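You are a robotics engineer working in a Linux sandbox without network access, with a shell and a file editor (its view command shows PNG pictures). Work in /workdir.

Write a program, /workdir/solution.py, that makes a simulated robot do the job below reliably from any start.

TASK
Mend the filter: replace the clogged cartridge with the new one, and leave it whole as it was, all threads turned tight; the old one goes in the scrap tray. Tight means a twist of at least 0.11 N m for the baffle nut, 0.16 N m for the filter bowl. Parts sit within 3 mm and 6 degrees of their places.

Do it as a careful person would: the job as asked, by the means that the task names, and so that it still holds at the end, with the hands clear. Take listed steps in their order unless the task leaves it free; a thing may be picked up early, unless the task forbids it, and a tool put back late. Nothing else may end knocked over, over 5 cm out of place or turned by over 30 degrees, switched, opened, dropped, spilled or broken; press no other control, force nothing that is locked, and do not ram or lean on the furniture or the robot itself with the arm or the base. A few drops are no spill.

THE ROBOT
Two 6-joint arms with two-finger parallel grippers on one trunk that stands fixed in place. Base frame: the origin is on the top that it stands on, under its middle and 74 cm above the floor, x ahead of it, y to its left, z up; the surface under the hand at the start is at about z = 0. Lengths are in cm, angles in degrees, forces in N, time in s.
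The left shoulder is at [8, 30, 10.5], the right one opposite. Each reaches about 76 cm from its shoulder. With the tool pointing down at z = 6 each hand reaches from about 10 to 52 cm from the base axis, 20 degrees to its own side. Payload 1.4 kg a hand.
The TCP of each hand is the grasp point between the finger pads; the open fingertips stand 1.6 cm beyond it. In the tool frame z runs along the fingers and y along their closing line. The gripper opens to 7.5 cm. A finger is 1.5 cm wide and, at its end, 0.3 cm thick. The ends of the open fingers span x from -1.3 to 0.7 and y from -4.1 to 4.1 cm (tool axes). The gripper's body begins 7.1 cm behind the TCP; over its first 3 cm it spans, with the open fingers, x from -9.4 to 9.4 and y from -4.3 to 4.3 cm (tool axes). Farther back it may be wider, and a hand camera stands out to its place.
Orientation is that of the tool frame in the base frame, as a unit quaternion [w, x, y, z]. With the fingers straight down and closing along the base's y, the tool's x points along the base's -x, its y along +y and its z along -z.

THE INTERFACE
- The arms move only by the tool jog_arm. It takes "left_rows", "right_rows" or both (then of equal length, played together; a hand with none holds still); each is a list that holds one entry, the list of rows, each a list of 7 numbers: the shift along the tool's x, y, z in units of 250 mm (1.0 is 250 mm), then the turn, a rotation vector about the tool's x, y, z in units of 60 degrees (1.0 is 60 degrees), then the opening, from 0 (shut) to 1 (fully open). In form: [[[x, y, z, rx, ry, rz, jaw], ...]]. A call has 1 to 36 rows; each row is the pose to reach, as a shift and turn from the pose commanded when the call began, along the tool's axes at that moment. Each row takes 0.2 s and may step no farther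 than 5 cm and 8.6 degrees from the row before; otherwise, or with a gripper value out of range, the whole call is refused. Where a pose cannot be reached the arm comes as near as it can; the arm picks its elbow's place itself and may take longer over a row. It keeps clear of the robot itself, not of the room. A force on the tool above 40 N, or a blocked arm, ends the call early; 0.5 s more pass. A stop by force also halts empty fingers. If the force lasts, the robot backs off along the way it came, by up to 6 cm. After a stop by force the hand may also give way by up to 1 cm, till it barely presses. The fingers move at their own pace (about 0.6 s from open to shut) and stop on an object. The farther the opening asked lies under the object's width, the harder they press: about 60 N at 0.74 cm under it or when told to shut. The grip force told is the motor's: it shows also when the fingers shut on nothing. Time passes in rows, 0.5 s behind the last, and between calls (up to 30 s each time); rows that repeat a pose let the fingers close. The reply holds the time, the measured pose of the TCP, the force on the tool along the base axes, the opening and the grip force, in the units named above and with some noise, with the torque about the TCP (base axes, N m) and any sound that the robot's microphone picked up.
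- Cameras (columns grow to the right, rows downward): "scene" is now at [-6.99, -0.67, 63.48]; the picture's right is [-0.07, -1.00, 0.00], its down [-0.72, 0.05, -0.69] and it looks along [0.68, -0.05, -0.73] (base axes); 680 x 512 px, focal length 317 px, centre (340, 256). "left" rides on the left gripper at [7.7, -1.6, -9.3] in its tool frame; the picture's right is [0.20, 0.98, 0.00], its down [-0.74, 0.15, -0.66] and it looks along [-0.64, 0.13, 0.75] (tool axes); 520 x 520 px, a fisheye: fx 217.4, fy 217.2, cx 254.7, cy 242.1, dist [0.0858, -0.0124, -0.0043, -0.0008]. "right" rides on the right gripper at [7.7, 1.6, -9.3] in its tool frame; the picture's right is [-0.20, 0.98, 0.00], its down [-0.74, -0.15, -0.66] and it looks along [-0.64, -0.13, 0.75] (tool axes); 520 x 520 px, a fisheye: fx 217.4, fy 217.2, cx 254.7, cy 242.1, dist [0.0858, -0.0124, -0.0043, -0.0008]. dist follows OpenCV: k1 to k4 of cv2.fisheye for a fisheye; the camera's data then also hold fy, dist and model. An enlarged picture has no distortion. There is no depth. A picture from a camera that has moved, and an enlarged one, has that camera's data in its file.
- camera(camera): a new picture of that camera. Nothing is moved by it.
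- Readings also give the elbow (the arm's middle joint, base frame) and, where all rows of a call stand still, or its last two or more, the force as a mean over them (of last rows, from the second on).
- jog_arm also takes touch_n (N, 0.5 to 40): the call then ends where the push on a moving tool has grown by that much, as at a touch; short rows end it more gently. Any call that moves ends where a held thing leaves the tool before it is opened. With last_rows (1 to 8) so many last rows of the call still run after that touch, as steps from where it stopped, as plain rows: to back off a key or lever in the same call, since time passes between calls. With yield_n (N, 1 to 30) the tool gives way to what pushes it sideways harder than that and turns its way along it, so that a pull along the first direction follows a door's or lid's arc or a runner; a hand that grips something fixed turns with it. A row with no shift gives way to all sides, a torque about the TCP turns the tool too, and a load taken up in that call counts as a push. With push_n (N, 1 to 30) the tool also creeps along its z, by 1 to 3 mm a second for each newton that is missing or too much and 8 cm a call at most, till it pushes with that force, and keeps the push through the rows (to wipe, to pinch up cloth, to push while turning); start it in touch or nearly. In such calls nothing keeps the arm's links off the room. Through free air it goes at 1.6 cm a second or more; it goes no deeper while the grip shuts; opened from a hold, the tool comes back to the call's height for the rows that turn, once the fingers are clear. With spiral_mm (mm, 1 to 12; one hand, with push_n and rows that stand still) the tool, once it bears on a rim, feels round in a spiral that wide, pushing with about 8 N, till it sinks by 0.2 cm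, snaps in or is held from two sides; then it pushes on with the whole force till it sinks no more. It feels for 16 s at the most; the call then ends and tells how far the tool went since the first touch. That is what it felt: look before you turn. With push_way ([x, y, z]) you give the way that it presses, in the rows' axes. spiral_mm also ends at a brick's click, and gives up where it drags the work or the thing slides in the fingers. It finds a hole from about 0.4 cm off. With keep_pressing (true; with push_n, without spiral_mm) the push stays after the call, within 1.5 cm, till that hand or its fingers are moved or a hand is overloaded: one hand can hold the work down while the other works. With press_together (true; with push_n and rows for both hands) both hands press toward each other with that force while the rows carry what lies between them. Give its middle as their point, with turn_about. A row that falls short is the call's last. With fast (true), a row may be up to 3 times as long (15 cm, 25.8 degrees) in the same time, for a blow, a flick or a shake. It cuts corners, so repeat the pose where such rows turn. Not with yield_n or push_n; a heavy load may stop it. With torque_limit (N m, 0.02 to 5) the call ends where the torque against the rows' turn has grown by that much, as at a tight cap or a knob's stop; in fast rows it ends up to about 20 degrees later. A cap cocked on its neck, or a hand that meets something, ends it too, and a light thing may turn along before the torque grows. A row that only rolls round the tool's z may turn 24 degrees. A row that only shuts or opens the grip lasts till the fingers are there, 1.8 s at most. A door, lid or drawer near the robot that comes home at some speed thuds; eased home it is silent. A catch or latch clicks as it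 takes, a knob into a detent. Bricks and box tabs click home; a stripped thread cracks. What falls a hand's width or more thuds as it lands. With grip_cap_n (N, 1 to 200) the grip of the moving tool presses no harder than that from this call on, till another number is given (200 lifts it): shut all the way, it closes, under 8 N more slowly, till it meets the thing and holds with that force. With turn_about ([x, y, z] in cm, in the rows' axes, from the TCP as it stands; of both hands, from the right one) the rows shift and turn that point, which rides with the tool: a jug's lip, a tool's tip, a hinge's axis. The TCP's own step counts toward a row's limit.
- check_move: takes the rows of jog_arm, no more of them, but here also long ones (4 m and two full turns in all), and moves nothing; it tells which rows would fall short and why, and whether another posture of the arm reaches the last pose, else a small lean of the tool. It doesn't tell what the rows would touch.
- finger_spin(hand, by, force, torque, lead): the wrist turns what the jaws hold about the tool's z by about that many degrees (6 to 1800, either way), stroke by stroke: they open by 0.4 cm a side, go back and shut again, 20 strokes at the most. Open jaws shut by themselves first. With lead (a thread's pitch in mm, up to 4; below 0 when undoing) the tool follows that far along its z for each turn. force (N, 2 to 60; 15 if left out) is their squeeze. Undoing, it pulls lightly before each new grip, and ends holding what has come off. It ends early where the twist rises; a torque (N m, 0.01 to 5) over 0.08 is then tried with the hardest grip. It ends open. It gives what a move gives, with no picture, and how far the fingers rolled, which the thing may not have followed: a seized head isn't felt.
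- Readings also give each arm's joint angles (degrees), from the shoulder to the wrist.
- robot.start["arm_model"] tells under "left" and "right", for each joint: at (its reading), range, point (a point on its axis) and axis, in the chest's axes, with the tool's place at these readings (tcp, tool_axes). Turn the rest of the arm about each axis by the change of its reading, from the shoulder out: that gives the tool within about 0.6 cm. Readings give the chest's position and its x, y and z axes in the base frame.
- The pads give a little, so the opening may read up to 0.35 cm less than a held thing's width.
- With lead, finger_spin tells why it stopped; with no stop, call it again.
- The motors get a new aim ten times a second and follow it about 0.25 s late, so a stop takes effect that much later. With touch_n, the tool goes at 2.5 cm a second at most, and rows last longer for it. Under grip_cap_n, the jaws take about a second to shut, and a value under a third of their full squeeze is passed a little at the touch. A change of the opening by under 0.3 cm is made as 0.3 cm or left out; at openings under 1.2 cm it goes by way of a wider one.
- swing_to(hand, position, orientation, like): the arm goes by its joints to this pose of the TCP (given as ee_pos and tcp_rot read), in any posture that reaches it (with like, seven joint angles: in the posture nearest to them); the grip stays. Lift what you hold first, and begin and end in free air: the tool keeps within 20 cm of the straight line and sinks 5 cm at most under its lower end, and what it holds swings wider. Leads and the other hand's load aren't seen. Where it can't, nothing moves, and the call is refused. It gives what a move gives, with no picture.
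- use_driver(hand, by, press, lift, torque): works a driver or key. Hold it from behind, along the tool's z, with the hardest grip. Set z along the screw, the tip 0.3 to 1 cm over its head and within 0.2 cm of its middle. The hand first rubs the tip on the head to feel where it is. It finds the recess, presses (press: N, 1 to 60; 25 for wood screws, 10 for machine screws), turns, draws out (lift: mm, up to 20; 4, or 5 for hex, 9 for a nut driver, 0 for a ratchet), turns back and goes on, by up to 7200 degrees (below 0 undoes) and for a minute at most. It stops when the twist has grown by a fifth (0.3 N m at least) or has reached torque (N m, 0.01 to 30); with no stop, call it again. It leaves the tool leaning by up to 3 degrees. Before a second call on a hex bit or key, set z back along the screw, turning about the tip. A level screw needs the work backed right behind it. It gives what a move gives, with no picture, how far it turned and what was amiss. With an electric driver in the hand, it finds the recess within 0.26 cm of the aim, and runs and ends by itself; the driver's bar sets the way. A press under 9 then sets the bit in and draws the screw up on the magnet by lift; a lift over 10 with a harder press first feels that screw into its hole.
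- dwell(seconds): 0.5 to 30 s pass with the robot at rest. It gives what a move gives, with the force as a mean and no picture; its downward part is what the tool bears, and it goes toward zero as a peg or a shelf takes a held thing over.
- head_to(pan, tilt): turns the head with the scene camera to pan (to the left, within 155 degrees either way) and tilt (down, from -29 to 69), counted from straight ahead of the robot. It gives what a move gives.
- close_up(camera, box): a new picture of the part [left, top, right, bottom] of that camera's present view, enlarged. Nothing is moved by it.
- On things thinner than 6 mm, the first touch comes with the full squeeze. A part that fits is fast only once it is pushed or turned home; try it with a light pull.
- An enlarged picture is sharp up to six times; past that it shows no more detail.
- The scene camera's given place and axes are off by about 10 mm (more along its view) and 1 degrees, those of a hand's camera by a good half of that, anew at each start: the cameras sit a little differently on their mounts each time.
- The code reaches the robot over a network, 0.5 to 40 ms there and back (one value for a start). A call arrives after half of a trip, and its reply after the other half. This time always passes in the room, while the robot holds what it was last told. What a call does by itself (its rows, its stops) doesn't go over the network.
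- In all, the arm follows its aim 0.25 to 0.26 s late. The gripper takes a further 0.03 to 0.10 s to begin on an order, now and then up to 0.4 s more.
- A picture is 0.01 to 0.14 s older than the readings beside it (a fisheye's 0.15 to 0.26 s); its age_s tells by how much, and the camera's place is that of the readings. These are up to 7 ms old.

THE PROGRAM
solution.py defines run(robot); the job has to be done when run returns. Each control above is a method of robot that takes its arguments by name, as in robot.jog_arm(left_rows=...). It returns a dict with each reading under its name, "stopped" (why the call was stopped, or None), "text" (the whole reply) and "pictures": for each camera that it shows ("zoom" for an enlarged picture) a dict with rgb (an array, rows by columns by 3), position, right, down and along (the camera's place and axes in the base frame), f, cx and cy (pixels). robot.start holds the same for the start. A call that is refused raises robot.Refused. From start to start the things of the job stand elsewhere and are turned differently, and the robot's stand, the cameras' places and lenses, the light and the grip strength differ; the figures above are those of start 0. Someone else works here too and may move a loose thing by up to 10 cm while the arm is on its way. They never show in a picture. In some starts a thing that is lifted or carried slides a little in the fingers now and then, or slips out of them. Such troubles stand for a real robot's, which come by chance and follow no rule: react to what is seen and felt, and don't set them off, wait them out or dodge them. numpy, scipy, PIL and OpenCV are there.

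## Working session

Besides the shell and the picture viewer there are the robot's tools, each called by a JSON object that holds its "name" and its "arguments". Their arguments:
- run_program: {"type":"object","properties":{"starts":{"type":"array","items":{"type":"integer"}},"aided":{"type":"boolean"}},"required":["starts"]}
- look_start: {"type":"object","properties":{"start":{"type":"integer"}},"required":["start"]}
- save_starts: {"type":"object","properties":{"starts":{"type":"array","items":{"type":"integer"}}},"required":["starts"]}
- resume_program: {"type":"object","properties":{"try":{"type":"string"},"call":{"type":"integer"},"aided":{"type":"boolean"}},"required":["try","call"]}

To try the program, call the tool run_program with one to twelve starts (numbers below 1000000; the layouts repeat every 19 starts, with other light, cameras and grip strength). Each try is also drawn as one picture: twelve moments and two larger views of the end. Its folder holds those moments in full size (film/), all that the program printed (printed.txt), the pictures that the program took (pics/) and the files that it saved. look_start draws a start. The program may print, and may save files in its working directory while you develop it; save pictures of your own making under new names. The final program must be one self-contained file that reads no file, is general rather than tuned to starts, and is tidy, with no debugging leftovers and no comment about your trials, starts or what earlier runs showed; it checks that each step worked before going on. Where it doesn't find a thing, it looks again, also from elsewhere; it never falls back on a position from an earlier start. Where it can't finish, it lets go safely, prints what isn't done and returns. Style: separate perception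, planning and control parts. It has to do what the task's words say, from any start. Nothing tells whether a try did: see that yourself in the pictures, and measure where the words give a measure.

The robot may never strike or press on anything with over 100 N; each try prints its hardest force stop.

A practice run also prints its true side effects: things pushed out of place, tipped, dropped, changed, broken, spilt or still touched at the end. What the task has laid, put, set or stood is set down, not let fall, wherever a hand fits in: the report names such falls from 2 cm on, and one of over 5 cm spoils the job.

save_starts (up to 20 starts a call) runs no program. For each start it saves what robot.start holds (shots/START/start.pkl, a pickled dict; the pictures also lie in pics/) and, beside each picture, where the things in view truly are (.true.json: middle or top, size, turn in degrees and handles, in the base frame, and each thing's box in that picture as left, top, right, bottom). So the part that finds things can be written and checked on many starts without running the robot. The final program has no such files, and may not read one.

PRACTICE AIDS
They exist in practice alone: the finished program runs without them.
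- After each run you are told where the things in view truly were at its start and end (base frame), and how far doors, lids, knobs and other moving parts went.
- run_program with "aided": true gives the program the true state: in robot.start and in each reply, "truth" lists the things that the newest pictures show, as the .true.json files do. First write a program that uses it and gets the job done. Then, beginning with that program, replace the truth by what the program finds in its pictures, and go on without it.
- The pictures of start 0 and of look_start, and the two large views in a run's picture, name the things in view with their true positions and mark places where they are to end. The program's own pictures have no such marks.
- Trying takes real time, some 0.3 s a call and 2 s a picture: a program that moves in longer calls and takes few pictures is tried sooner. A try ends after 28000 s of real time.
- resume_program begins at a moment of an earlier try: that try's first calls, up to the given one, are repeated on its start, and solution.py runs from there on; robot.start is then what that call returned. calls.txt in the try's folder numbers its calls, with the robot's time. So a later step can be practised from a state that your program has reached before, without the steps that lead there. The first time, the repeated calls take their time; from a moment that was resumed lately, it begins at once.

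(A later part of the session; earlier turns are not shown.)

{"name": "run_program", "arguments": {"starts": [23,39,50,51,52,53,54,55,56,57,58,59], "aided": true}}

```text
start 23: the program ran to its end; ended at 1466 s after 787 calls; force stops 0; side effects: none; picture: runs/034_start23/film.png
truly, at the start (base frame, cm): cartridge middle [29.8, 14.2, 2.5], turned -107.0 degrees; baffle nut middle [34.0, -1.0, 9.0], turned -90.0 degrees; filter bowl middle [34.0, -1.0, 9.0], turned -90.0 degrees; bowl guard middle [34.0, -1.0, 7.9], turned -90.0 degrees; scrap tray top [38.5, -18.5, 1.2], turned -90.0 degrees; scrap tray middle [38.5, -18.5, 2.2], turned -90.0 degrees; grey t-shirt middle [30.7, 46.7, 4.4], its own corners (two of the hem, then the upper outer ends) [[31.6, 37.3, 0.4], [28.8, 47.7, 0.2], [43.6, 38.6, 1.2], [24.8, 39.8, 0.1]], the middle of its top edge [34.0, 57.7, 0.4], 12% lying open; yellow cloth middle [26.6, -48.0, 1.7], its own corners [[36.7, -45.4, 0.8], [34.6, -53.5, 0.1], [21.4, -51.5, 0.1], [21.7, -37.9, 0.1]], 29% lying open; filter leaflet middle [60.0, -6.9, 13.3], turned -86.0 degrees; filter head middle [34.0, -1.0, 5.2], turned -90.0 degrees; filter service board middle [34.0, -1.0, 1.0], turned -90.0 degrees
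truly, at the end (base frame, cm): cartridge middle [34.1, -1.1, 6.6], turned -113.0 degrees; baffle nut middle [34.1, -1.1, 9.0], turned 70.0 degrees; filter bowl middle [34.1, -1.1, 9.0], turned 90.0 degrees; bowl guard middle [34.1, -1.1, 7.9], turned -90.0 degrees; clogged cartridge middle [38.3, -18.6, 2.9], turned -130.0 degrees; scrap tray top [38.5, -18.5, 1.2], turned -90.0 degrees; grey t-shirt middle [30.7, 46.7, 4.4], its own corners (two of the hem, then the upper outer ends) [[31.6, 37.3, 0.4], [28.8, 47.7, 0.2], [43.6, 38.6, 1.2], [24.8, 39.8, 0.1]], the middle of its top edge [34.0, 57.7, 0.4], 12% lying open; yellow cloth middle [26.6, -48.0, 1.7], its own corners [[36.7, -45.4, 0.8], [34.6, -53.5, 0.1], [21.4, -51.5, 0.1], [21.7, -37.9, 0.1]], 29% lying open; scrap tray middle [38.5, -18.5, 2.2], turned -90.0 degrees; filter head middle [34.1, -1.1, 5.2], turned -90.0 degrees; folded grey t-shirt middle [15.4, 73.1, 2.9], turned -89.0 degrees; filter service board middle [34.0, -1.0, 1.0], turned -90.0 degrees; folded grey t-shirt middle [15.9, 73.7, 1.0], turned -91.0 degrees; filter leaflet middle [60.0, -6.9, 13.3], turned -86.0 degrees

start 39: the program ran to its end; ended at 1202 s after 594 calls; force stops 0; side effects: none; picture: runs/034_start39/film.png
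truly, at the start (base frame, cm): cartridge middle [29.5, 12.0, 2.5], turned -21.0 degrees; baffle nut middle [29.0, 4.0, 9.0], turned -90.0 degrees; filter bowl middle [29.0, 4.0, 9.0], turned -90.0 degrees; bowl guard middle [29.0, 4.0, 7.9], turned -90.0 degrees; scrap tray top [33.5, -13.5, 1.2], turned -90.0 degrees; scrap tray middle [33.5, -13.5, 2.2], turned -90.0 degrees; yellow cloth middle [21.6, -43.0, 1.7], its own corners [[31.7, -40.4, 0.8], [29.6, -48.5, 0.1], [16.4, -46.5, 0.1], [16.7, -32.9, 0.1]], 29% lying open; filter leaflet middle [53.1, 6.9, 13.3], turned -87.0 degrees; grey t-shirt middle [25.7, 51.7, 4.4], its own corners (two of the hem, then the upper outer ends) [[26.6, 42.3, 0.4], [23.8, 52.7, 0.2], [38.6, 43.6, 1.2], [19.8, 44.8, 0.1]], the middle of its top edge [29.0, 62.7, 0.4], 12% lying open; filter head middle [29.0, 4.0, 5.2], turned -90.0 degrees; filter service board middle [29.0, 4.0, 1.0], turned -90.0 degrees
truly, at the end (base frame, cm): cartridge middle [29.0, 3.9, 6.6], turned 0.0 degrees; baffle nut middle [29.0, 3.9, 9.0], turned -37.0 degrees; filter bowl middle [29.0, 3.9, 9.0], turned 88.0 degrees; bowl guard middle [29.0, 3.9, 7.9], turned -90.0 degrees; clogged cartridge middle [33.3, -13.7, 2.9], turned -149.0 degrees; scrap tray top [33.5, -13.5, 1.2], turned -90.0 degrees; yellow cloth middle [21.6, -43.0, 1.7], its own corners [[31.7, -40.4, 0.8], [29.6, -48.5, 0.1], [16.4, -46.5, 0.1], [16.7, -32.9, 0.1]], 29% lying open; grey t-shirt middle [25.7, 51.7, 4.4], its own corners (two of the hem, then the upper outer ends) [[26.6, 42.3, 0.4], [23.8, 52.7, 0.2], [38.6, 43.6, 1.2], [19.8, 44.8, 0.1]], the middle of its top edge [29.0, 62.7, 0.4], 12% lying open; scrap tray middle [33.5, -13.5, 2.2], turned -90.0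 degrees; filter head middle [29.0, 3.9, 5.2], turned -91.0 degrees; filter service board middle [29.0, 4.0, 1.0], turned -90.0 degrees; filter leaflet middle [53.1, 6.9, 13.3], turned -87.0 degrees

start 50: the program ran to its end; ended at 1203 s after 609 calls; force stops 0; side effects: none; picture: runs/034_start50/film.png
truly, at the start (base frame, cm): cartridge middle [29.0, 6.7, 2.5], turned -6.0 degrees; baffle nut middle [34.0, 14.0, 9.0], turned -90.0 degrees; filter bowl middle [34.0, 14.0, 9.0], turned -90.0 degrees; bowl guard middle [34.0, 14.0, 7.9], turned -90.0 degrees; clogged cartridge middle [34.0, 14.0, 6.6], turned -90.0 degrees; scrap tray top [38.5, -3.5, 1.2], turned -90.0 degrees; yellow cloth middle [26.6, -33.0, 1.7], its own corners [[36.7, -30.4, 0.8], [34.6, -38.5, 0.1], [21.4, -36.5, 0.1], [21.7, -22.9, 0.1]], 29% lying open; filter head middle [34.0, 14.0, 5.2], turned -90.0 degrees; filter service board middle [34.0, 14.0, 1.0], turned -90.0 degrees; filter leaflet middle [59.9, 19.2, 13.3], turned -96.0 degrees; scrap tray middle [38.5, -3.5, 2.2], turned -90.0 degrees; grey t-shirt middle [30.7, 61.7, 4.4], its own corners (two of the hem, then the upper outer ends) [[31.6, 52.3, 0.4], [28.8, 62.7, 0.2], [43.6, 53.6, 1.2], [24.8, 54.8, 0.1]], the middle of its top edge [34.0, 72.7, 0.4], 12% lying open
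truly, at the end (base frame, cm): cartridge middle [34.0, 14.0, 6.6], turned -82.0 degrees; baffle nut middle [34.0, 14.0, 9.0], turned 68.0 degrees; filter bowl middle [34.0, 14.0, 9.0], turned 67.0 degrees; bowl guard middle [34.0, 14.0, 7.9], turned -89.0 degrees; clogged cartridge middle [38.3, -3.6, 2.9], turned -68.0 degrees; scrap tray top [38.5, -3.5, 1.2], turned -90.0 degrees; yellow cloth middle [26.6, -33.0, 1.7], its own corners [[36.7, -30.4, 0.8], [34.6, -38.5, 0.1], [21.4, -36.5, 0.1], [21.7, -22.9, 0.1]], 29% lying open; filter head middle [34.0, 14.0, 5.2], turned -90.0 degrees; grey t-shirt middle [30.7, 61.7, 4.4], its own corners (two of the hem, then the upper outer ends) [[31.6, 52.3, 0.4], [28.8, 62.7, 0.2], [43.6, 53.6, 1.2], [24.8, 54.8, 0.1]], the middle of its top edge [34.0, 72.7, 0.4], 12% lying open; filter service board middle [34.0, 14.0, 1.0], turned -90.0 degrees; filter leaflet middle [59.9, 19.2, 13.3], turned -96.0 degrees; scrap tray middle [38.5, -3.5, 2.2], turned -90.0 degrees

start 51: the program ran to its end; ended at 1229 s after 613 calls; force stops 0; side effects: none; picture: runs/034_start51/film.png
truly, at the start (base frame, cm): cartridge middle [33.3, 21.4, 2.5], turned 28.0 degrees; baffle nut middle [34.0, 14.0, 9.0], turned -90.0 degrees; filter bowl middle [34.0, 14.0, 9.0], turned -90.0 degrees; bowl guard middle [34.0, 14.0, 7.9], turned -90.0 degrees; clogged cartridge middle [34.0, 14.0, 6.6], turned -90.0 degrees; scrap tray top [38.5, -3.5, 1.2], turned -90.0 degrees; yellow cloth middle [26.6, -33.0, 1.7], its own corners [[36.7, -30.4, 0.8], [34.6, -38.5, 0.1], [21.4, -36.5, 0.1], [21.7, -22.9, 0.1]], 29% lying open; filter head middle [34.0, 14.0, 5.2], turned -90.0 degrees; filter service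 board middle [34.0, 14.0, 1.0], turned -90.0 degrees; scrap tray middle [38.5, -3.5, 2.2], turned -90.0 degrees; filter leaflet middle [61.6, 4.3, 13.3], turned -91.0 degrees; grey t-shirt middle [30.7, 61.7, 4.4], its own corners (two of the hem, then the upper outer ends) [[31.6, 52.3, 0.4], [28.8, 62.7, 0.2], [43.6, 53.6, 1.2], [24.8, 54.8, 0.1]], the middle of its top edge [34.0, 72.7, 0.4], 12% lying open
truly, at the end (base frame, cm): cartridge middle [34.0, 14.0, 6.6], turned 75.0 degrees; baffle nut middle [34.0, 14.0, 9.0], turned 75.0 degrees; filter bowl middle [34.0, 14.0, 9.0], turned 82.0 degrees; bowl guard middle [34.0, 14.0, 7.9], turned -90.0 degrees; clogged cartridge middle [38.5, -3.6, 2.9], turned -60.0 degrees; scrap tray top [38.5, -3.5, 1.2], turned -90.0 degrees; yellow cloth middle [26.6, -33.0, 1.7], its own corners [[36.7, -30.4, 0.8], [34.6, -38.5, 0.1], [21.4, -36.5, 0.1], [21.7, -22.9, 0.1]], 29% lying open; grey t-shirt middle [30.7, 61.7, 4.4], its own corners (two of the hem, then the upper outer ends) [[31.6, 52.3, 0.4], [28.8, 62.7, 0.2], [43.6, 53.6, 1.2], [24.8, 54.8, 0.1]], the middle of its top edge [34.0, 72.7, 0.4], 12% lying open; filter head middle [34.0, 14.0, 5.2], turned -91.0 degrees; filter service board middle [34.0, 14.0, 1.0], turned -90.0 degrees; scrap tray middle [38.5, -3.5, 2.2], turned -90.0 degrees

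start 52: the program ran to its end; ended at 1165 s after 572 calls; force stops 0; side effects: none; picture: runs/034_start52/film.png
truly, at the start (base frame, cm): cartridge middle [43.5, 7.4, 2.5], turned 138.0 degrees; baffle nut middle [34.0, 9.0, 9.0], turned -90.0 degrees; filter bowl middle [34.0, 9.0, 9.0], turned -90.0 degrees; bowl guard middle [34.0, 9.0, 7.9], turned -90.0 degrees; clogged cartridge middle [34.0, 9.0, 6.6], turned -90.0 degrees; scrap tray top [38.5, -8.5, 1.2], turned -90.0 degrees; yellow cloth middle [26.6, -38.0, 1.7], its own corners [[36.7, -35.4, 0.8], [34.6, -43.5, 0.1], [21.4, -41.5, 0.1], [21.7, -27.9, 0.1]], 29% lying open; filter head middle [34.0, 9.0, 5.2], turned -90.0 degrees; scrap tray middle [38.5, -8.5, 2.2], turned -90.0 degrees; filter service board middle [34.0, 9.0, 1.0], turned -90.0 degrees; filter leaflet middle [59.4, 10.3, 13.3], turned -90.0 degrees; grey t-shirt middle [30.7, 56.7, 4.4], its own corners (two of the hem, then the upper outer ends) [[31.6, 47.3, 0.4], [28.8, 57.7, 0.2], [43.6, 48.6, 1.2], [24.8, 49.8, 0.1]], the middle of its top edge [34.0, 67.7, 0.4], 12% lying open
truly, at the end (base frame, cm): cartridge middle [34.0, 8.9, 6.6], turned 90.0 degrees; baffle nut middle [34.0, 9.0, 9.0], turned -20.0 degrees; filter bowl middle [34.0, 9.0, 9.0], turned 88.0 degrees; bowl guard middle [34.0, 9.0, 7.9], turned -89.0 degrees; clogged cartridge middle [38.5, -8.5, 2.9], turned -72.0 degrees; scrap tray top [38.5, -8.5, 1.2], turned -90.0 degrees; yellow cloth middle [26.6, -38.0, 1.7], its own corners [[36.7, -35.4, 0.8], [34.6, -43.5, 0.1], [21.4, -41.5, 0.1], [21.7, -27.9, 0.1]], 29% lying open; grey t-shirt middle [30.7, 56.7, 4.4], its own corners (two of the hem, then the upper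 outer ends) [[31.6, 47.3, 0.4], [28.8, 57.7, 0.2], [43.6, 48.6, 1.2], [24.8, 49.8, 0.1]], the middle of its top edge [34.0, 67.7, 0.4], 12% lying open; filter head middle [34.0, 9.0, 5.2], turned -91.0 degrees; scrap tray middle [38.5, -8.5, 2.2], turned -90.0 degrees; filter service board middle [34.0, 9.0, 1.0], turned -90.0 degrees; filter leaflet middle [59.4, 10.3, 13.3], turned -90.0 degrees

start 53: the program ran to its end; ended at 1149 s after 564 calls; force stops 0; side effects: none; picture: runs/034_start53/film.png
truly, at the start (base frame, cm): cartridge middle [36.1, 15.0, 2.5], turned 38.0 degrees; baffle nut middle [34.0, 4.0, 9.0], turned -90.0 degrees; filter bowl middle [34.0, 4.0, 9.0], turned -90.0 degrees; bowl guard middle [34.0, 4.0, 7.9], turned -90.0 degrees; clogged cartridge middle [34.0, 4.0, 6.6], turned -90.0 degrees; scrap tray top [38.5, -13.5, 1.2], turned -90.0 degrees; scrap tray middle [38.5, -13.5, 2.2], turned -90.0 degrees; yellow cloth middle [26.6, -43.0, 1.7], its own corners [[36.7, -40.4, 0.8], [34.6, -48.5, 0.1], [21.4, -46.5, 0.1], [21.7, -32.9, 0.1]], 29% lying open; grey t-shirt middle [30.7, 51.7, 4.4], its own corners (two of the hem, then the upper outer ends) [[31.6, 42.3, 0.4], [28.8, 52.7, 0.2], [43.6, 43.6, 1.2], [24.8, 44.8, 0.1]], the middle of its top edge [34.0, 62.7, 0.4], 12% lying open; filter head middle [34.0, 4.0, 5.2], turned -90.0 degrees; filter service board middle [34.0, 4.0, 1.0], turned -90.0 degrees; filter leaflet middle [58.6, 1.4, 13.3], turned -94.0 degrees
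truly, at the end (base frame, cm): cartridge middle [34.0, 4.0, 6.6], turned -19.0 degrees; baffle nut middle [34.0, 4.0, 9.1], turned 107.0 degrees; filter bowl middle [34.0, 4.0, 9.0], turned 125.0 degrees; bowl guard middle [34.0, 4.0, 7.9], turned -87.0 degrees; clogged cartridge middle [38.2, -13.5, 2.9], turned -143.0 degrees; scrap tray top [38.5, -13.5, 1.2], turned -90.0 degrees; yellow cloth middle [26.6, -43.0, 1.7], its own corners [[36.7, -40.4, 0.8], [34.6, -48.5, 0.1], [21.4, -46.5, 0.1], [21.7, -32.9, 0.1]], 29% lying open; grey t-shirt middle [30.7, 51.7, 4.4], its own corners (two of the hem, then the upper outer ends) [[31.6, 42.3, 0.4], [28.8, 52.7, 0.2], [43.6, 43.6, 1.2], [24.8, 44.8, 0.1]], the middle of its top edge [34.0, 62.7, 0.4], 12% lying open; scrap tray middle [38.5, -13.5, 2.2], turned -90.0 degrees; filter head middle [34.0, 4.0, 5.2], turned -91.0 degrees; filter service board middle [34.0, 4.0, 1.0], turned -90.0 degrees

start 54: the program ran to its end; ended at 1000 s after 473 calls; force stops 0; side effects: filter baffle is still touched; picture: runs/034_start54/film.png
truly, at the start (base frame, cm): cartridge middle [26.8, 18.2, 2.5], turned -9.0 degrees; baffle nut middle [29.0, 4.0, 9.0], turned -90.0 degrees; filter bowl middle [29.0, 4.0, 9.0], turned -90.0 degrees; bowl guard middle [29.0, 4.0, 7.9], turned -90.0 degrees; scrap tray top [33.5, -13.5, 1.2], turned -90.0 degrees; scrap tray middle [33.5, -13.5, 2.2], turned -90.0 degrees; yellow cloth middle [21.6, -43.0, 1.7], its own corners [[31.7, -40.4, 0.8], [29.6, -48.5, 0.1], [16.4, -46.5, 0.1], [16.7, -32.9, 0.1]], 29% lying open; filter leaflet middle [55.2, 7.5, 13.3], turned -86.0 degrees; grey t-shirt middle [25.7, 51.7, 4.4], its own corners (two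 of the hem, then the upper outer ends) [[26.6, 42.3, 0.4], [23.8, 52.7, 0.2], [38.6, 43.6, 1.2], [19.8, 44.8, 0.1]], the middle of its top edge [29.0, 62.7, 0.4], 12% lying open; filter head middle [29.0, 4.0, 5.2], turned -90.0 degrees; filter service board middle [29.0, 4.0, 1.0], turned -90.0 degrees
truly, at the end (base frame, cm): cartridge middle [29.0, 4.0, 6.6], turned 44.0 degrees; baffle nut middle [29.1, 3.9, 9.1], turned 3.0 degrees; filter bowl middle [33.6, 25.0, 5.5], turned 123.0 degrees; bowl guard middle [35.4, 14.5, 3.7], turned -67.0 degrees; clogged cartridge middle [33.4, -13.5, 2.9], turned -144.0 degrees; scrap tray top [33.5, -13.5, 1.2], turned -90.0 degrees; filter head middle [29.0, 3.9, 5.2], turned -90.0 degrees; filter service board middle [29.0, 4.0, 1.0], turned -90.0 degrees; scrap tray middle [33.5, -13.5, 2.2], turned -90.0 degrees; yellow cloth middle [21.6, -43.0, 1.7], its own corners [[31.7, -40.4, 0.8], [29.6, -48.5, 0.1], [16.4, -46.5, 0.1], [16.7, -32.9, 0.1]], 29% lying open; filter leaflet middle [55.2, 7.5, 13.3], turned -86.0 degrees
TROUBLE the baffle nut does not get tight t1000

start 55: the program ran to its end; ended at 1189 s after 578 calls; force stops 0; side effects: none; picture: runs/034_start55/film.png
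truly, at the start (base frame, cm): cartridge middle [33.9, 24.3, 2.5], turned -145.0 degrees; baffle nut middle [29.0, 14.0, 9.0], turned -90.0 degrees; filter bowl middle [29.0, 14.0, 9.0], turned -90.0 degrees; bowl guard middle [29.0, 14.0, 7.9], turned -90.0 degrees; clogged cartridge middle [29.0, 14.0, 6.6], turned -90.0 degrees; scrap tray top [33.5, -3.5, 1.2], turned -90.0 degrees; filter leaflet middle [55.3, 15.8, 13.3], turned -84.0 degrees; filter head middle [29.0, 14.0, 5.2], turned -90.0 degrees; yellow cloth middle [21.6, -33.0, 1.7], its own corners [[31.7, -30.4, 0.8], [29.6, -38.5, 0.1], [16.4, -36.5, 0.1], [16.7, -22.9, 0.1]], 29% lying open; filter service board middle [29.0, 14.0, 1.0], turned -90.0 degrees; scrap tray middle [33.5, -3.5, 2.2], turned -90.0 degrees; grey t-shirt middle [25.7, 61.7, 4.4], its own corners (two of the hem, then the upper outer ends) [[26.6, 52.3, 0.4], [23.8, 62.7, 0.2], [38.6, 53.6, 1.2], [19.8, 54.8, 0.1]], the middle of its top edge [29.0, 72.7, 0.4], 12% lying open
truly, at the end (base frame, cm): cartridge middle [29.1, 14.0, 6.6], turned 125.0 degrees; baffle nut middle [29.0, 14.0, 9.0], turned 57.0 degrees; filter bowl middle [29.0, 14.0, 9.0], turned 88.0 degrees; bowl guard middle [29.0, 14.0, 7.9], turned -89.0 degrees; clogged cartridge middle [33.3, -3.5, 2.9], turned -62.0 degrees; scrap tray top [33.5, -3.5, 1.2], turned -90.0 degrees; yellow cloth middle [21.6, -33.0, 1.7], its own corners [[31.7, -30.4, 0.8], [29.6, -38.5, 0.1], [16.4, -36.5, 0.1], [16.7, -22.9, 0.1]], 29% lying open; filter head middle [29.0, 14.0, 5.2], turned -91.0 degrees; filter service board middle [29.0, 14.0, 1.0], turned -90.0 degrees; grey t-shirt middle [25.7, 61.7, 4.4], its own corners (two of the hem, then the upper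 outer ends) [[26.6, 52.3, 0.4], [23.8, 62.7, 0.2], [38.6, 53.6, 1.2], [19.8, 54.8, 0.1]], the middle of its top edge [29.0, 72.7, 0.4], 12% lying open; filter leaflet middle [55.3, 15.8, 13.3], turned -84.0 degrees; scrap tray middle [33.5, -3.5, 2.2], turned -90.0 degrees

start 56: the program ran to its end; ended at 1234 s after 627 calls; force stops 0; side effects: none; picture: runs/034_start56/film.png
truly, at the start (base frame, cm): cartridge middle [30.7, 18.1, 2.5], turned 152.0 degrees; baffle nut middle [34.0, 4.0, 9.0], turned -90.0 degrees; filter bowl middle [34.0, 4.0, 9.0], turned -90.0 degrees; bowl guard middle [34.0, 4.0, 7.9], turned -90.0 degrees; scrap tray top [38.5, -13.5, 1.2], turned -90.0 degrees; scrap tray middle [38.5, -13.5, 2.2], turned -90.0 degrees; yellow cloth middle [26.6, -43.0, 1.7], its own corners [[36.7, -40.4, 0.8], [34.6, -48.5, 0.1], [21.4, -46.5, 0.1], [21.7, -32.9, 0.1]], 29% lying open; grey t-shirt middle [30.7, 51.7, 4.4], its own corners (two of the hem, then the upper outer ends) [[31.6, 42.3, 0.4], [28.8, 52.7, 0.2], [43.6, 43.6, 1.2], [24.8, 44.8, 0.1]], the middle of its top edge [34.0, 62.7, 0.4], 12% lying open; filter leaflet middle [58.3, 9.3, 13.3], turned -90.0 degrees; filter head middle [34.0, 4.0, 5.2], turned -90.0 degrees; filter service board middle [34.0, 4.0, 1.0], turned -90.0 degrees
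truly, at the end (base frame, cm): cartridge middle [34.0, 3.9, 6.6], turned 133.0 degrees; baffle nut middle [34.0, 4.0, 9.0], turned 87.0 degrees; filter bowl middle [34.0, 4.0, 9.0], turned 94.0 degrees; bowl guard middle [34.0, 4.0, 7.9], turned -89.0 degrees; clogged cartridge middle [38.3, -13.7, 2.9], turned -128.0 degrees; scrap tray top [38.5, -13.5, 1.2], turned -90.0 degrees; yellow cloth middle [26.6, -43.0, 1.7], its own corners [[36.7, -40.4, 0.8], [34.6, -48.5, 0.1], [21.4, -46.5, 0.1], [21.7, -32.9, 0.1]], 29% lying open; grey t-shirt middle [30.7, 51.7, 4.4], its own corners (two of the hem, then the upper outer ends) [[31.6, 42.3, 0.4], [28.8, 52.7, 0.2], [43.6, 43.6, 1.2], [24.8, 44.8, 0.1]], the middle of its top edge [34.0, 62.7, 0.4], 12% lying open; scrap tray middle [38.5, -13.5, 2.2], turned -90.0 degrees; filter head middle [34.0, 4.0, 5.2], turned -91.0 degrees; filter service board middle [34.0, 4.0, 1.0], turned -90.0 degrees; filter leaflet middle [58.3, 9.3, 13.3], turned -90.0 degrees

start 57: the program ran to its end; ended at 1192 s after 588 calls; force stops 0; side effects: none; picture: runs/034_start57/film.png
truly, at the start (base frame, cm): cartridge middle [31.7, -8.8, 2.5], turned -68.0 degrees; baffle nut middle [34.0, -1.0, 9.0], turned -90.0 degrees; filter bowl middle [34.0, -1.0, 9.0], turned -90.0 degrees; bowl guard middle [34.0, -1.0, 7.9], turned -90.0 degrees; scrap tray top [37.8, 9.0, 1.2], turned 4.0 degrees; grey t-shirt middle [30.7, 46.7, 4.4], its own corners (two of the hem, then the upper outer ends) [[31.6, 37.3, 0.4], [28.8, 47.7, 0.2], [43.6, 38.6, 1.2], [24.8, 39.8, 0.1]], the middle of its top edge [34.0, 57.7, 0.4], 12% lying open; scrap tray middle [37.8, 9.0, 2.2], turned 4.0 degrees; yellow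 cloth middle [26.6, -48.0, 1.7], its own corners [[36.7, -45.4, 0.8], [34.6, -53.5, 0.1], [21.4, -51.5, 0.1], [21.7, -37.9, 0.1]], 29% lying open; filter head middle [34.0, -1.0, 5.2], turned -90.0 degrees; filter leaflet middle [58.8, -4.7, 13.3], turned -90.0 degrees; filter service board middle [34.0, -1.0, 1.0], turned -90.0 degrees
truly, at the end (base frame, cm): cartridge middle [34.0, -1.1, 6.6], turned -45.0 degrees; baffle nut middle [34.0, -1.0, 9.0], turned 77.0 degrees; filter bowl middle [34.0, -1.0, 9.0], turned 143.0 degrees; bowl guard middle [34.0, -1.0, 7.9], turned -91.0 degrees; clogged cartridge middle [37.8, 9.0, 2.9], turned -119.0 degrees; scrap tray top [37.8, 9.0, 1.2], turned 4.0 degrees; grey t-shirt middle [30.7, 46.7, 4.4], its own corners (two of the hem, then the upper outer ends) [[31.6, 37.3, 0.4], [28.8, 47.7, 0.2], [43.6, 38.6, 1.2], [24.8, 39.8, 0.1]], the middle of its top edge [34.0, 57.7, 0.4], 12% lying open; yellow cloth middle [26.6, -48.0, 1.7], its own corners [[36.7, -45.4, 0.8], [34.6, -53.5, 0.1], [21.4, -51.5, 0.1], [21.7, -37.9, 0.1]], 29% lying open; scrap tray middle [37.8, 9.0, 2.2], turned 4.0 degrees; filter head middle [34.0, -1.0, 5.2], turned -91.0 degrees; filter service board middle [34.0, -1.0, 1.0], turned -90.0 degrees; folded grey t-shirt middle [15.4, 73.1, 2.9], turned -89.0 degrees; filter leaflet middle [58.8, -4.7, 13.3], turned -90.0 degrees; folded grey t-shirt middle [15.9, 73.7, 1.0], turned -91.0 degrees

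start 58: the program ran to its end; ended at 1172 s after 583 calls; force stops 0; side effects: none; picture: runs/034_start58/film.png
truly, at the start (base frame, cm): cartridge middle [29.5, 12.0, 2.5], turned -21.0 degrees; baffle nut middle [29.0, 4.0, 9.0], turned -90.0 degrees; filter bowl middle [29.0, 4.0, 9.0], turned -90.0 degrees; bowl guard middle [29.0, 4.0, 7.9], turned -90.0 degrees; scrap tray top [33.5, -13.5, 1.2], turned -90.0 degrees; scrap tray middle [33.5, -13.5, 2.2], turned -90.0 degrees; yellow cloth middle [21.6, -43.0, 1.7], its own corners [[31.7, -40.4, 0.8], [29.6, -48.5, 0.1], [16.4, -46.5, 0.1], [16.7, -32.9, 0.1]], 29% lying open; filter leaflet middle [53.1, 6.9, 13.3], turned -87.0 degrees; grey t-shirt middle [25.7, 51.7, 4.4], its own corners (two of the hem, then the upper outer ends) [[26.6, 42.3, 0.4], [23.8, 52.7, 0.2], [38.6, 43.6, 1.2], [19.8, 44.8, 0.1]], the middle of its top edge [29.0, 62.7, 0.4], 12% lying open; filter head middle [29.0, 4.0, 5.2], turned -90.0 degrees; filter service board middle [29.0, 4.0, 1.0], turned -90.0 degrees
truly, at the end (base frame, cm): cartridge middle [29.0, 4.0, 6.6], turned 14.0 degrees; baffle nut middle [29.0, 4.0, 9.0], turned 77.0 degrees; filter bowl middle [29.0, 4.0, 9.0], turned 82.0 degrees; bowl guard middle [29.0, 4.0, 7.9], turned -90.0 degrees; clogged cartridge middle [33.4, -13.7, 2.9], turned -145.0 degrees; scrap tray top [33.5, -13.5, 1.2], turned -90.0 degrees; yellow cloth middle [21.6, -43.0, 1.7], its own corners [[31.7, -40.4, 0.8], [29.6, -48.5, 0.1], [16.4, -46.5, 0.1], [16.7, -32.9, 0.1]], 29% lying open; grey t-shirt middle [25.7, 51.7, 4.4], its own corners (two of the hem, then the upper outer ends) [[26.6, 42.3, 0.4], [23.8, 52.7, 0.2], [38.6, 43.6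, 1.2], [19.8, 44.8, 0.1]], the middle of its top edge [29.0, 62.7, 0.4], 12% lying open; scrap tray middle [33.5, -13.5, 2.2], turned -90.0 degrees; filter head middle [29.0, 4.0, 5.2], turned -91.0 degrees; filter leaflet middle [53.1, 6.9, 13.3], turned -87.0 degrees; filter service board middle [29.0, 4.0, 1.0], turned -90.0 degrees

start 59: the program ran to its end; ended at 600 s after 303 calls; force stops 0; side effects: none; picture: runs/034_start59/film.png
truly, at the start (base frame, cm): cartridge middle [40.6, 22.6, 2.5], turned -75.0 degrees; baffle nut middle [34.0, 14.0, 9.0], turned -90.0 degrees; filter bowl middle [34.0, 14.0, 9.0], turned -90.0 degrees; bowl guard middle [34.0, 14.0, 7.9], turned -90.0 degrees; clogged cartridge middle [34.0, 14.0, 6.6], turned -90.0 degrees; scrap tray top [38.5, -3.5, 1.2], turned -90.0 degrees; yellow cloth middle [26.6, -33.0, 1.7], its own corners [[36.7, -30.4, 0.8], [34.6, -38.5, 0.1], [21.4, -36.5, 0.1], [21.7, -22.9, 0.1]], 29% lying open; filter head middle [34.0, 14.0, 5.2], turned -90.0 degrees; filter service board middle [34.0, 14.0, 1.0], turned -90.0 degrees; scrap tray middle [38.5, -3.5, 2.2], turned -90.0 degrees; filter leaflet middle [60.6, 9.4, 13.3], turned -91.0 degrees; grey t-shirt middle [30.7, 61.7, 4.4], its own corners (two of the hem, then the upper outer ends) [[31.6, 52.3, 0.4], [28.8, 62.7, 0.2], [43.6, 53.6, 1.2], [24.8, 54.8, 0.1]], the middle of its top edge [34.0, 72.7, 0.4], 12% lying open
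truly, at the end (base frame, cm): cartridge middle [39.9, 30.2, 2.5], turned -58.0 degrees; baffle nut middle [26.2, 7.1, 1.6], turned 55.0 degrees; filter bowl middle [40.4, 35.0, 5.5], turned 126.0 degrees; bowl guard middle [31.7, 26.1, 3.7], turned -68.0 degrees; clogged cartridge middle [38.4, -3.6, 2.9], turned -61.0 degrees; scrap tray top [38.5, -3.5, 1.2], turned -90.0 degrees; yellow cloth middle [26.6, -33.0, 1.7], its own corners [[36.7, -30.4, 0.8], [34.6, -38.5, 0.1], [21.4, -36.5, 0.1], [21.7, -22.9, 0.1]], 29% lying open; grey t-shirt middle [30.7, 61.7, 4.4], its own corners (two of the hem, then the upper outer ends) [[31.6, 52.3, 0.4], [28.8, 62.7, 0.2], [43.6, 53.6, 1.2], [24.8, 54.8, 0.1]], the middle of its top edge [34.0, 72.7, 0.4], 12% lying open; filter head middle [34.0, 14.0, 5.2], turned -89.0 degrees; filter service board middle [34.0, 14.0, 1.0], turned -90.0 degrees; scrap tray middle [38.5, -3.5, 2.2], turned -90.0 degrees; filter leaflet middle [60.6, 9.4, 13.3], turned -91.0 degrees
TROUBLE no hand can get at the new cartridge t599
```

```bash
cd /workdir; cat > dev/over.sh <<'EOF'
#!/bin/bash
for d in /workdir/runs/$1*; do echo "$(basename $d) $(grep -E '^(PULL|CLICK|TIGHT)' $d/log.txt | sed -E 's/filter |baffle |stroke |TIGHT |drag //g; s/ True//' | tr '\n' ';') seats: $(grep SEAT $d/log.txt | awk '{print $3}' | uniq -c | awk '{printf "%s ",$1}') slides: $(grep HOLD $d/log.txt | awk '$4<-0.22{printf "%s%s ",$3,$4}') low: $(grep HOLD $d/log.txt | awk '$6<0.3{printf "%s%s ",$3,$6}') search: $(grep -c SEARCH $d/log.txt) setb: $(grep -c SETBACK $d/log.txt) $(grep 'STEP end' $d/log.txt | awk '{print $3}')"; done
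EOF
chmod +x dev/over.sh; dev/over.sh 034; echo; grep -n -A40 'STEP put_on new' runs/034_start59/log.txt | cut -c1-170 | head -20;  grep -E 'STEP|SEAT|HOLD' runs/034_start23/log.txt | cut -c1-130 | head -70
```

```text
034_start23 PULL 12;nut 19 +48 Tz 0.24 0.03;bowl 9 +64 Tz 0.36 0.06;CLICK 9; seats: 1 2 1 22  slides: guard-0.46 bowl-0.68  low:  search: 2 setb: 0 t1466
034_start39 PULL 20;nut 18 +126 Tz 0.24 0.03;bowl 9 +73 Tz 0.43 0.06;CLICK 11; seats: 1 4 1 1  slides: guard-1.97  low: cartridge0.28  search: 3 setb: 0 t1202
034_start50 PULL 14;nut 18 +70 Tz 0.25 0.03;bowl 9 +71 Tz 0.41 0.04;CLICK 11; seats: 1 2 1 2  slides: guard-1.13  low: cartridge0.26 cartridge0.28  search: 2 setb: 0 t1203
034_start51 PULL 12;nut 18 +115 Tz 0.23 0.02;bowl 9 +68 Tz 0.5 0.06;CLICK 11; seats: 2 4 3 1  slides:  low: cartridge0.29  search: 2 setb: 0 t1229
034_start52 PULL 10;nut 18 +72 Tz 0.25 0.02;bowl 9 +70 Tz 0.33 0.04;CLICK 7; seats: 1 2 1 1  slides:  low: cartridge0.29  search: 2 setb: 0 t1165
034_start53 PULL 14;nut 18 +68 Tz 0.23 0.02;bowl 9 +66 Tz 0.34 0.05;CLICK 7; seats: 1 2 1 1  slides:  low: cartridge0.28 cartridge0.29  search: 2 setb: 0 t1149
034_start54 PULL 18; seats: 1 2  slides:  low:  search: 2 setb: 0 
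034_start55 PULL 14;nut 18 +81 Tz 0.27 0.02;bowl 9 +57 Tz 0.33 0.04;CLICK 11; seats: 1 4 1 1  slides: cartridge-0.53  low: cartridge0.19 cartridge0.28  search: 3 setb: 0 t1189
034_start56 PULL 16;nut 18 +65 Tz 0.23 0.02;bowl 9 +62 Tz 0.35 0.05;CLICK 11; seats: 2 2 1 1  slides:  low:  search: 2 setb: 0 t1234
034_start57 PULL 14;nut 18 +75 Tz 0.23 0.02;bowl 9 +69 Tz 0.36 0.02;CLICK 13; seats: 1 2 1 1  slides:  low: cartridge0.29 cartridge0.28  search: 2 setb: 0 t1192
034_start58 PULL 20;nut 18 +81 Tz 0.23 0.03;bowl 9 +70 Tz 0.47 0.04;CLICK 19; seats: 1 2 1 1  slides:  low:  search: 2 setb: 0 t1172
034_start59 PULL 16; seats:  slides:  low:  search: 6 setb: 0 

359:STEP put_on new cartridge t583 cpu 16 head (array([0. , 0. , 5.2]), -89.0, 0)
360-PLAN new cartridge left lean 20 yaw 18 merit 0.97
361-   l t588 20 [6.39 8.68 7.07 y19 l20 s0] lag [-0.09 0.07 0.17|0.3 0.2 0.3] F 2 -1 0.5 Tz 0.03 w 4.77 0  
362-  fix l [-0.03 0.02 -0.01|0.1 -0.1 0.1] sd 0.69
363-  CONFIRM new cartridge [5.91 7.89 0.8 ] score 0.07 ERR [ 0.01 -8.31  0.  ] y-58.0 t0
364-  SEARCH new cartridge [ 6.01 16.41  0.8 ] score 0.36 ERR [0.11 0.21 0.  ] y-58.0 t0
365-PLAN new cartridge left lean 36 yaw 91 merit -0.19
366-   l t594 14 [6.11 15.98 6.92 y91 l36 s-0] lag [0.10 -0.08 0.01|-0.2 -0.2 -0.3] F -3 1 -0.2 Tz 0.02 w 4.77 0  
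367-  fix l [0.25 -0.17 -0.05|-0.8 -0.3 -0.3] sd 0.35
368-  CONFIRM new cartridge [ 5.87 16.3   0.8 ] score 0.27 ERR [-0.03  0.1   0.  ] y-58.0 t0
369-  SEARCH new cartridge [-5.02  8.99  0.8 ] score 0.25 ERR [-10.92  -7.21   0.  ] y-58.0 t0
370-   l t599 16 [-3.91 23.17 22.96 y0 l28 s0] lag [-0.00 0.08 -0.04|0.1 0.0 0.2] F -1 -1 -2.1 Tz 0.0 w 4.77 0  
371-  SEARCH new cartridge [ 6.2  16.38  0.8 ] score 0.29 ERR [0.3  0.18 0.  ] y-58.0 t0
372-TROUBLE no hand can get at the new cartridge t599
373-  TRUE bowl guard [-2.3 12.1  3.7] -68.0 0
374-  TRUE filter bowl [ 6.4 21.   5.5] 126.0 0
375-  TRUE baffle nut [-7.8 -6.9  1.6] 55.0 0
376-  TRUE cartridge [ 5.9 16.2  2.5] -58.0 0
377-  TRUE clogged cartridge [  4.4 -17.6   2.9] -61.0 0
378-  TRUE filter head [0.  0.  5.2] -89.0 0
STEP take_off bowl guard t18 cpu 2 head (array([0. , 0. , 5.2]), -90.0, 0)
  HOLD bowl guard -0.46 score 0.59 expected ERR [0.13 0.02 0.48] y-72.0 t1
STEP take_off filter bowl t105 cpu 6 head (array([0. , 0. , 5.2]), -89.0, 0)
  HOLD filter bowl -0.68 score 0.51 expected ERR [0.19 0.11 0.7 ] y76.0 t1
STEP take_off baffle nut t279 cpu 11 head (array([0. , 0.1, 5.2]), -90.0, 0)
  HOLD baffle nut -0.04 score 0.56 expected ERR [ 0.37  0.09 -0.1 ] y74.0 t0
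STEP take_off clogged cartridge t555 cpu 18 head (array([0. , 0. , 5.2]), -89.0, 0)
  HOLD clogged cartridge 0.04 score 0.42 expected ERR [ 0.11 -0.12 -0.13] y-130.0 t0
STEP put_on new cartridge t600 cpu 20 head (array([0. , 0. , 5.2]), -89.0, 0)
  HOLD new cartridge 0.05 score 0.30 expected ERR [-0.   -0.04  0.06] y-111.0 t2
  HOLD new cartridge 0.08 score 0.31 expected ERR [0.   0.01 0.08] y-111.0 t2
  SEAT new cartridge [0. 0.] at [ 0.   -0.01] above rest -0.02 ERR [ 0.09  0.09 -0.02] y-111.0 t2
STEP put_on baffle nut t645 cpu 21 head (array([0. , 0. , 5.2]), -89.0, 0)
  HOLD baffle nut -0.12 score 0.56 expected ERR [0.08 0.1  0.11] y76.0 t0
  HOLD baffle nut -0.14 score 0.58 expected ERR [-0.    0.07  0.17] y75.0 t0
  SEAT baffle nut [0.  0.5] at [-0.08  0.6 ] above rest 0.70 ERR [0.08 0.18 0.05] y75.0 t0
  SEAT baffle nut [0. 0.] at [-0.11  0.1 ] above rest 0.11 ERR [0.1  0.15 0.06] y75.0 t0
STEP put_on filter bowl t1000 cpu 26 head (array([0. , 0. , 5.2]), -91.0, 0)
  HOLD filter bowl 0.05 score 0.46 expected ERR [ 0.11 -0.04  0.03] y92.0 t0
  HOLD filter bowl 0.02 score 0.51 expected ERR [ 0.05 -0.06  0.  ] y92.0 t0
  SEAT filter bowl [0. 0.] at [-0.08 -0.06] above rest -0.08 ERR [ 0.    0.02 -0.08] y91.0 t1
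STEP put_on bowl guard t1184 cpu 30 head (array([0. , 0. , 5.2]), -91.0, 0)
  HOLD bowl guard 0.11 score 0.59 expected ERR [-0.08  0.07  0.05] y-91.0 t0
  HOLD bowl guard 0.12 score 0.61 expected ERR [0.   0.09 0.01] y-91.0 t1
  SEAT bowl guard [0. 0.] at [-0.09 -0.04] above rest 6.86 ERR [-0.09  0.02  0.66] y-90.0 t3
  SEAT bowl guard [-0.15  0.  ] at [-0.11 -0.05] above rest 0.79 ERR [-0.12  0.04  0.59] y-90.0 t2
  SEAT bowl guard [ 0.15 -0.  ] at [0.07 0.05] above rest 0.72 ERR [0.09 0.08 0.62] y-90.0 t1
  SEAT bowl guard [-0.08 -0.13] at [-0.04 -0.13] above rest 0.70 ERR [-0.04  0.04  0.59] y-90.0 t2
  SEAT bowl guard [-0.07  0.13] at [-0.02  0.1 ] above rest 0.71 ERR [0.05 0.09 0.61] y-90.0 t1
  SEAT bowl guard [ 0.07 -0.13] at [ 0.04 -0.01] above rest 0.74 ERR [0.03 0.05 0.64] y-90.0 t1
  SEAT bowl guard [0.08 0.13] at [0.11 0.07] above rest 0.74 ERR [0.03 0.09 0.64] y-90.0 t0
  SEAT bowl guard [-0.22 -0.13] at [-0.09 -0.07] above rest 0.75 ERR [-0.03  0.02  0.65] y-90.0 t1
  SEAT bowl guard [-0.22  0.13] at [-0.18  0.1 ] above rest 1.07 ERR [0.06 0.21 0.57] y-90.0 t1
  SEAT bowl guard [ 0.22 -0.13] at [0.21 0.05] above rest 0.79 ERR [0.08 0.07 0.69] y-90.0 t1
  SEAT bowl guard [0.22 0.13] at [0.29 0.09] above rest 1.03 ERR [0.16 0.08 0.63] y-90.0 t0
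  SEAT bowl guard [-0.3  0. ] at [-0.09 -0.12] above rest 0.73 ERR [-0.06 -0.01  0.63] y-90.0 t1
  SEAT bowl guard [ 0.3 -0. ] at [0.09 0.02] above rest 0.75 ERR [-0.03  0.04  0.65] y-90.0 t1
  SEAT bowl guard [ 0.   -0.26] at [ 0.11 -0.16] above rest 0.95 ERR [-0.06  0.01  0.65] y-90.0 t1
  SEAT bowl guard [-0.    0.26] at [0.05 0.17] above rest 0.68 ERR [0.05 0.11 0.58] y-90.0 t0
  SEAT bowl guard [-0.15 -0.26] at [-0.07 -0.22] above rest 0.71 ERR [-0.11 -0.    0.61] y-90.0 t1
  SEAT bowl guard [-0.15  0.26] at [-0.15  0.18] above rest 0.74 ERR [0.03 0.16 0.64] y-90.0 t1
  SEAT bowl guard [ 0.15 -0.26] at [ 0.03 -0.2 ] above rest 0.71 ERR [-0.13 -0.06  0.61] y-90.0 t1
  SEAT bowl guard [0.15 0.26] at [0.15 0.09] above rest 1.07 ERR [0.09 0.06 0.67] y-90.0 t0
  SEAT bowl guard [-0.37 -0.13] at [-0.17 -0.19] above rest 1.21 ERR [-0.18  0.01  0.51] y-90.0 t2
  SEAT bowl guard [-0.38  0.13] at [-0.24  0.09] above rest 1.17 ERR [-0.02  0.15  0.47] y-90.0 t2
  SEAT bowl guard [ 0.38 -0.13] at [0.08 0.03] above rest 0.74 ERR [0.08 0.05 0.64] y-90.0 t1
STEP end  t1466 cpu 34 head (array([ 0.1, -0.1,  5.2]), -90.0, 0)
```

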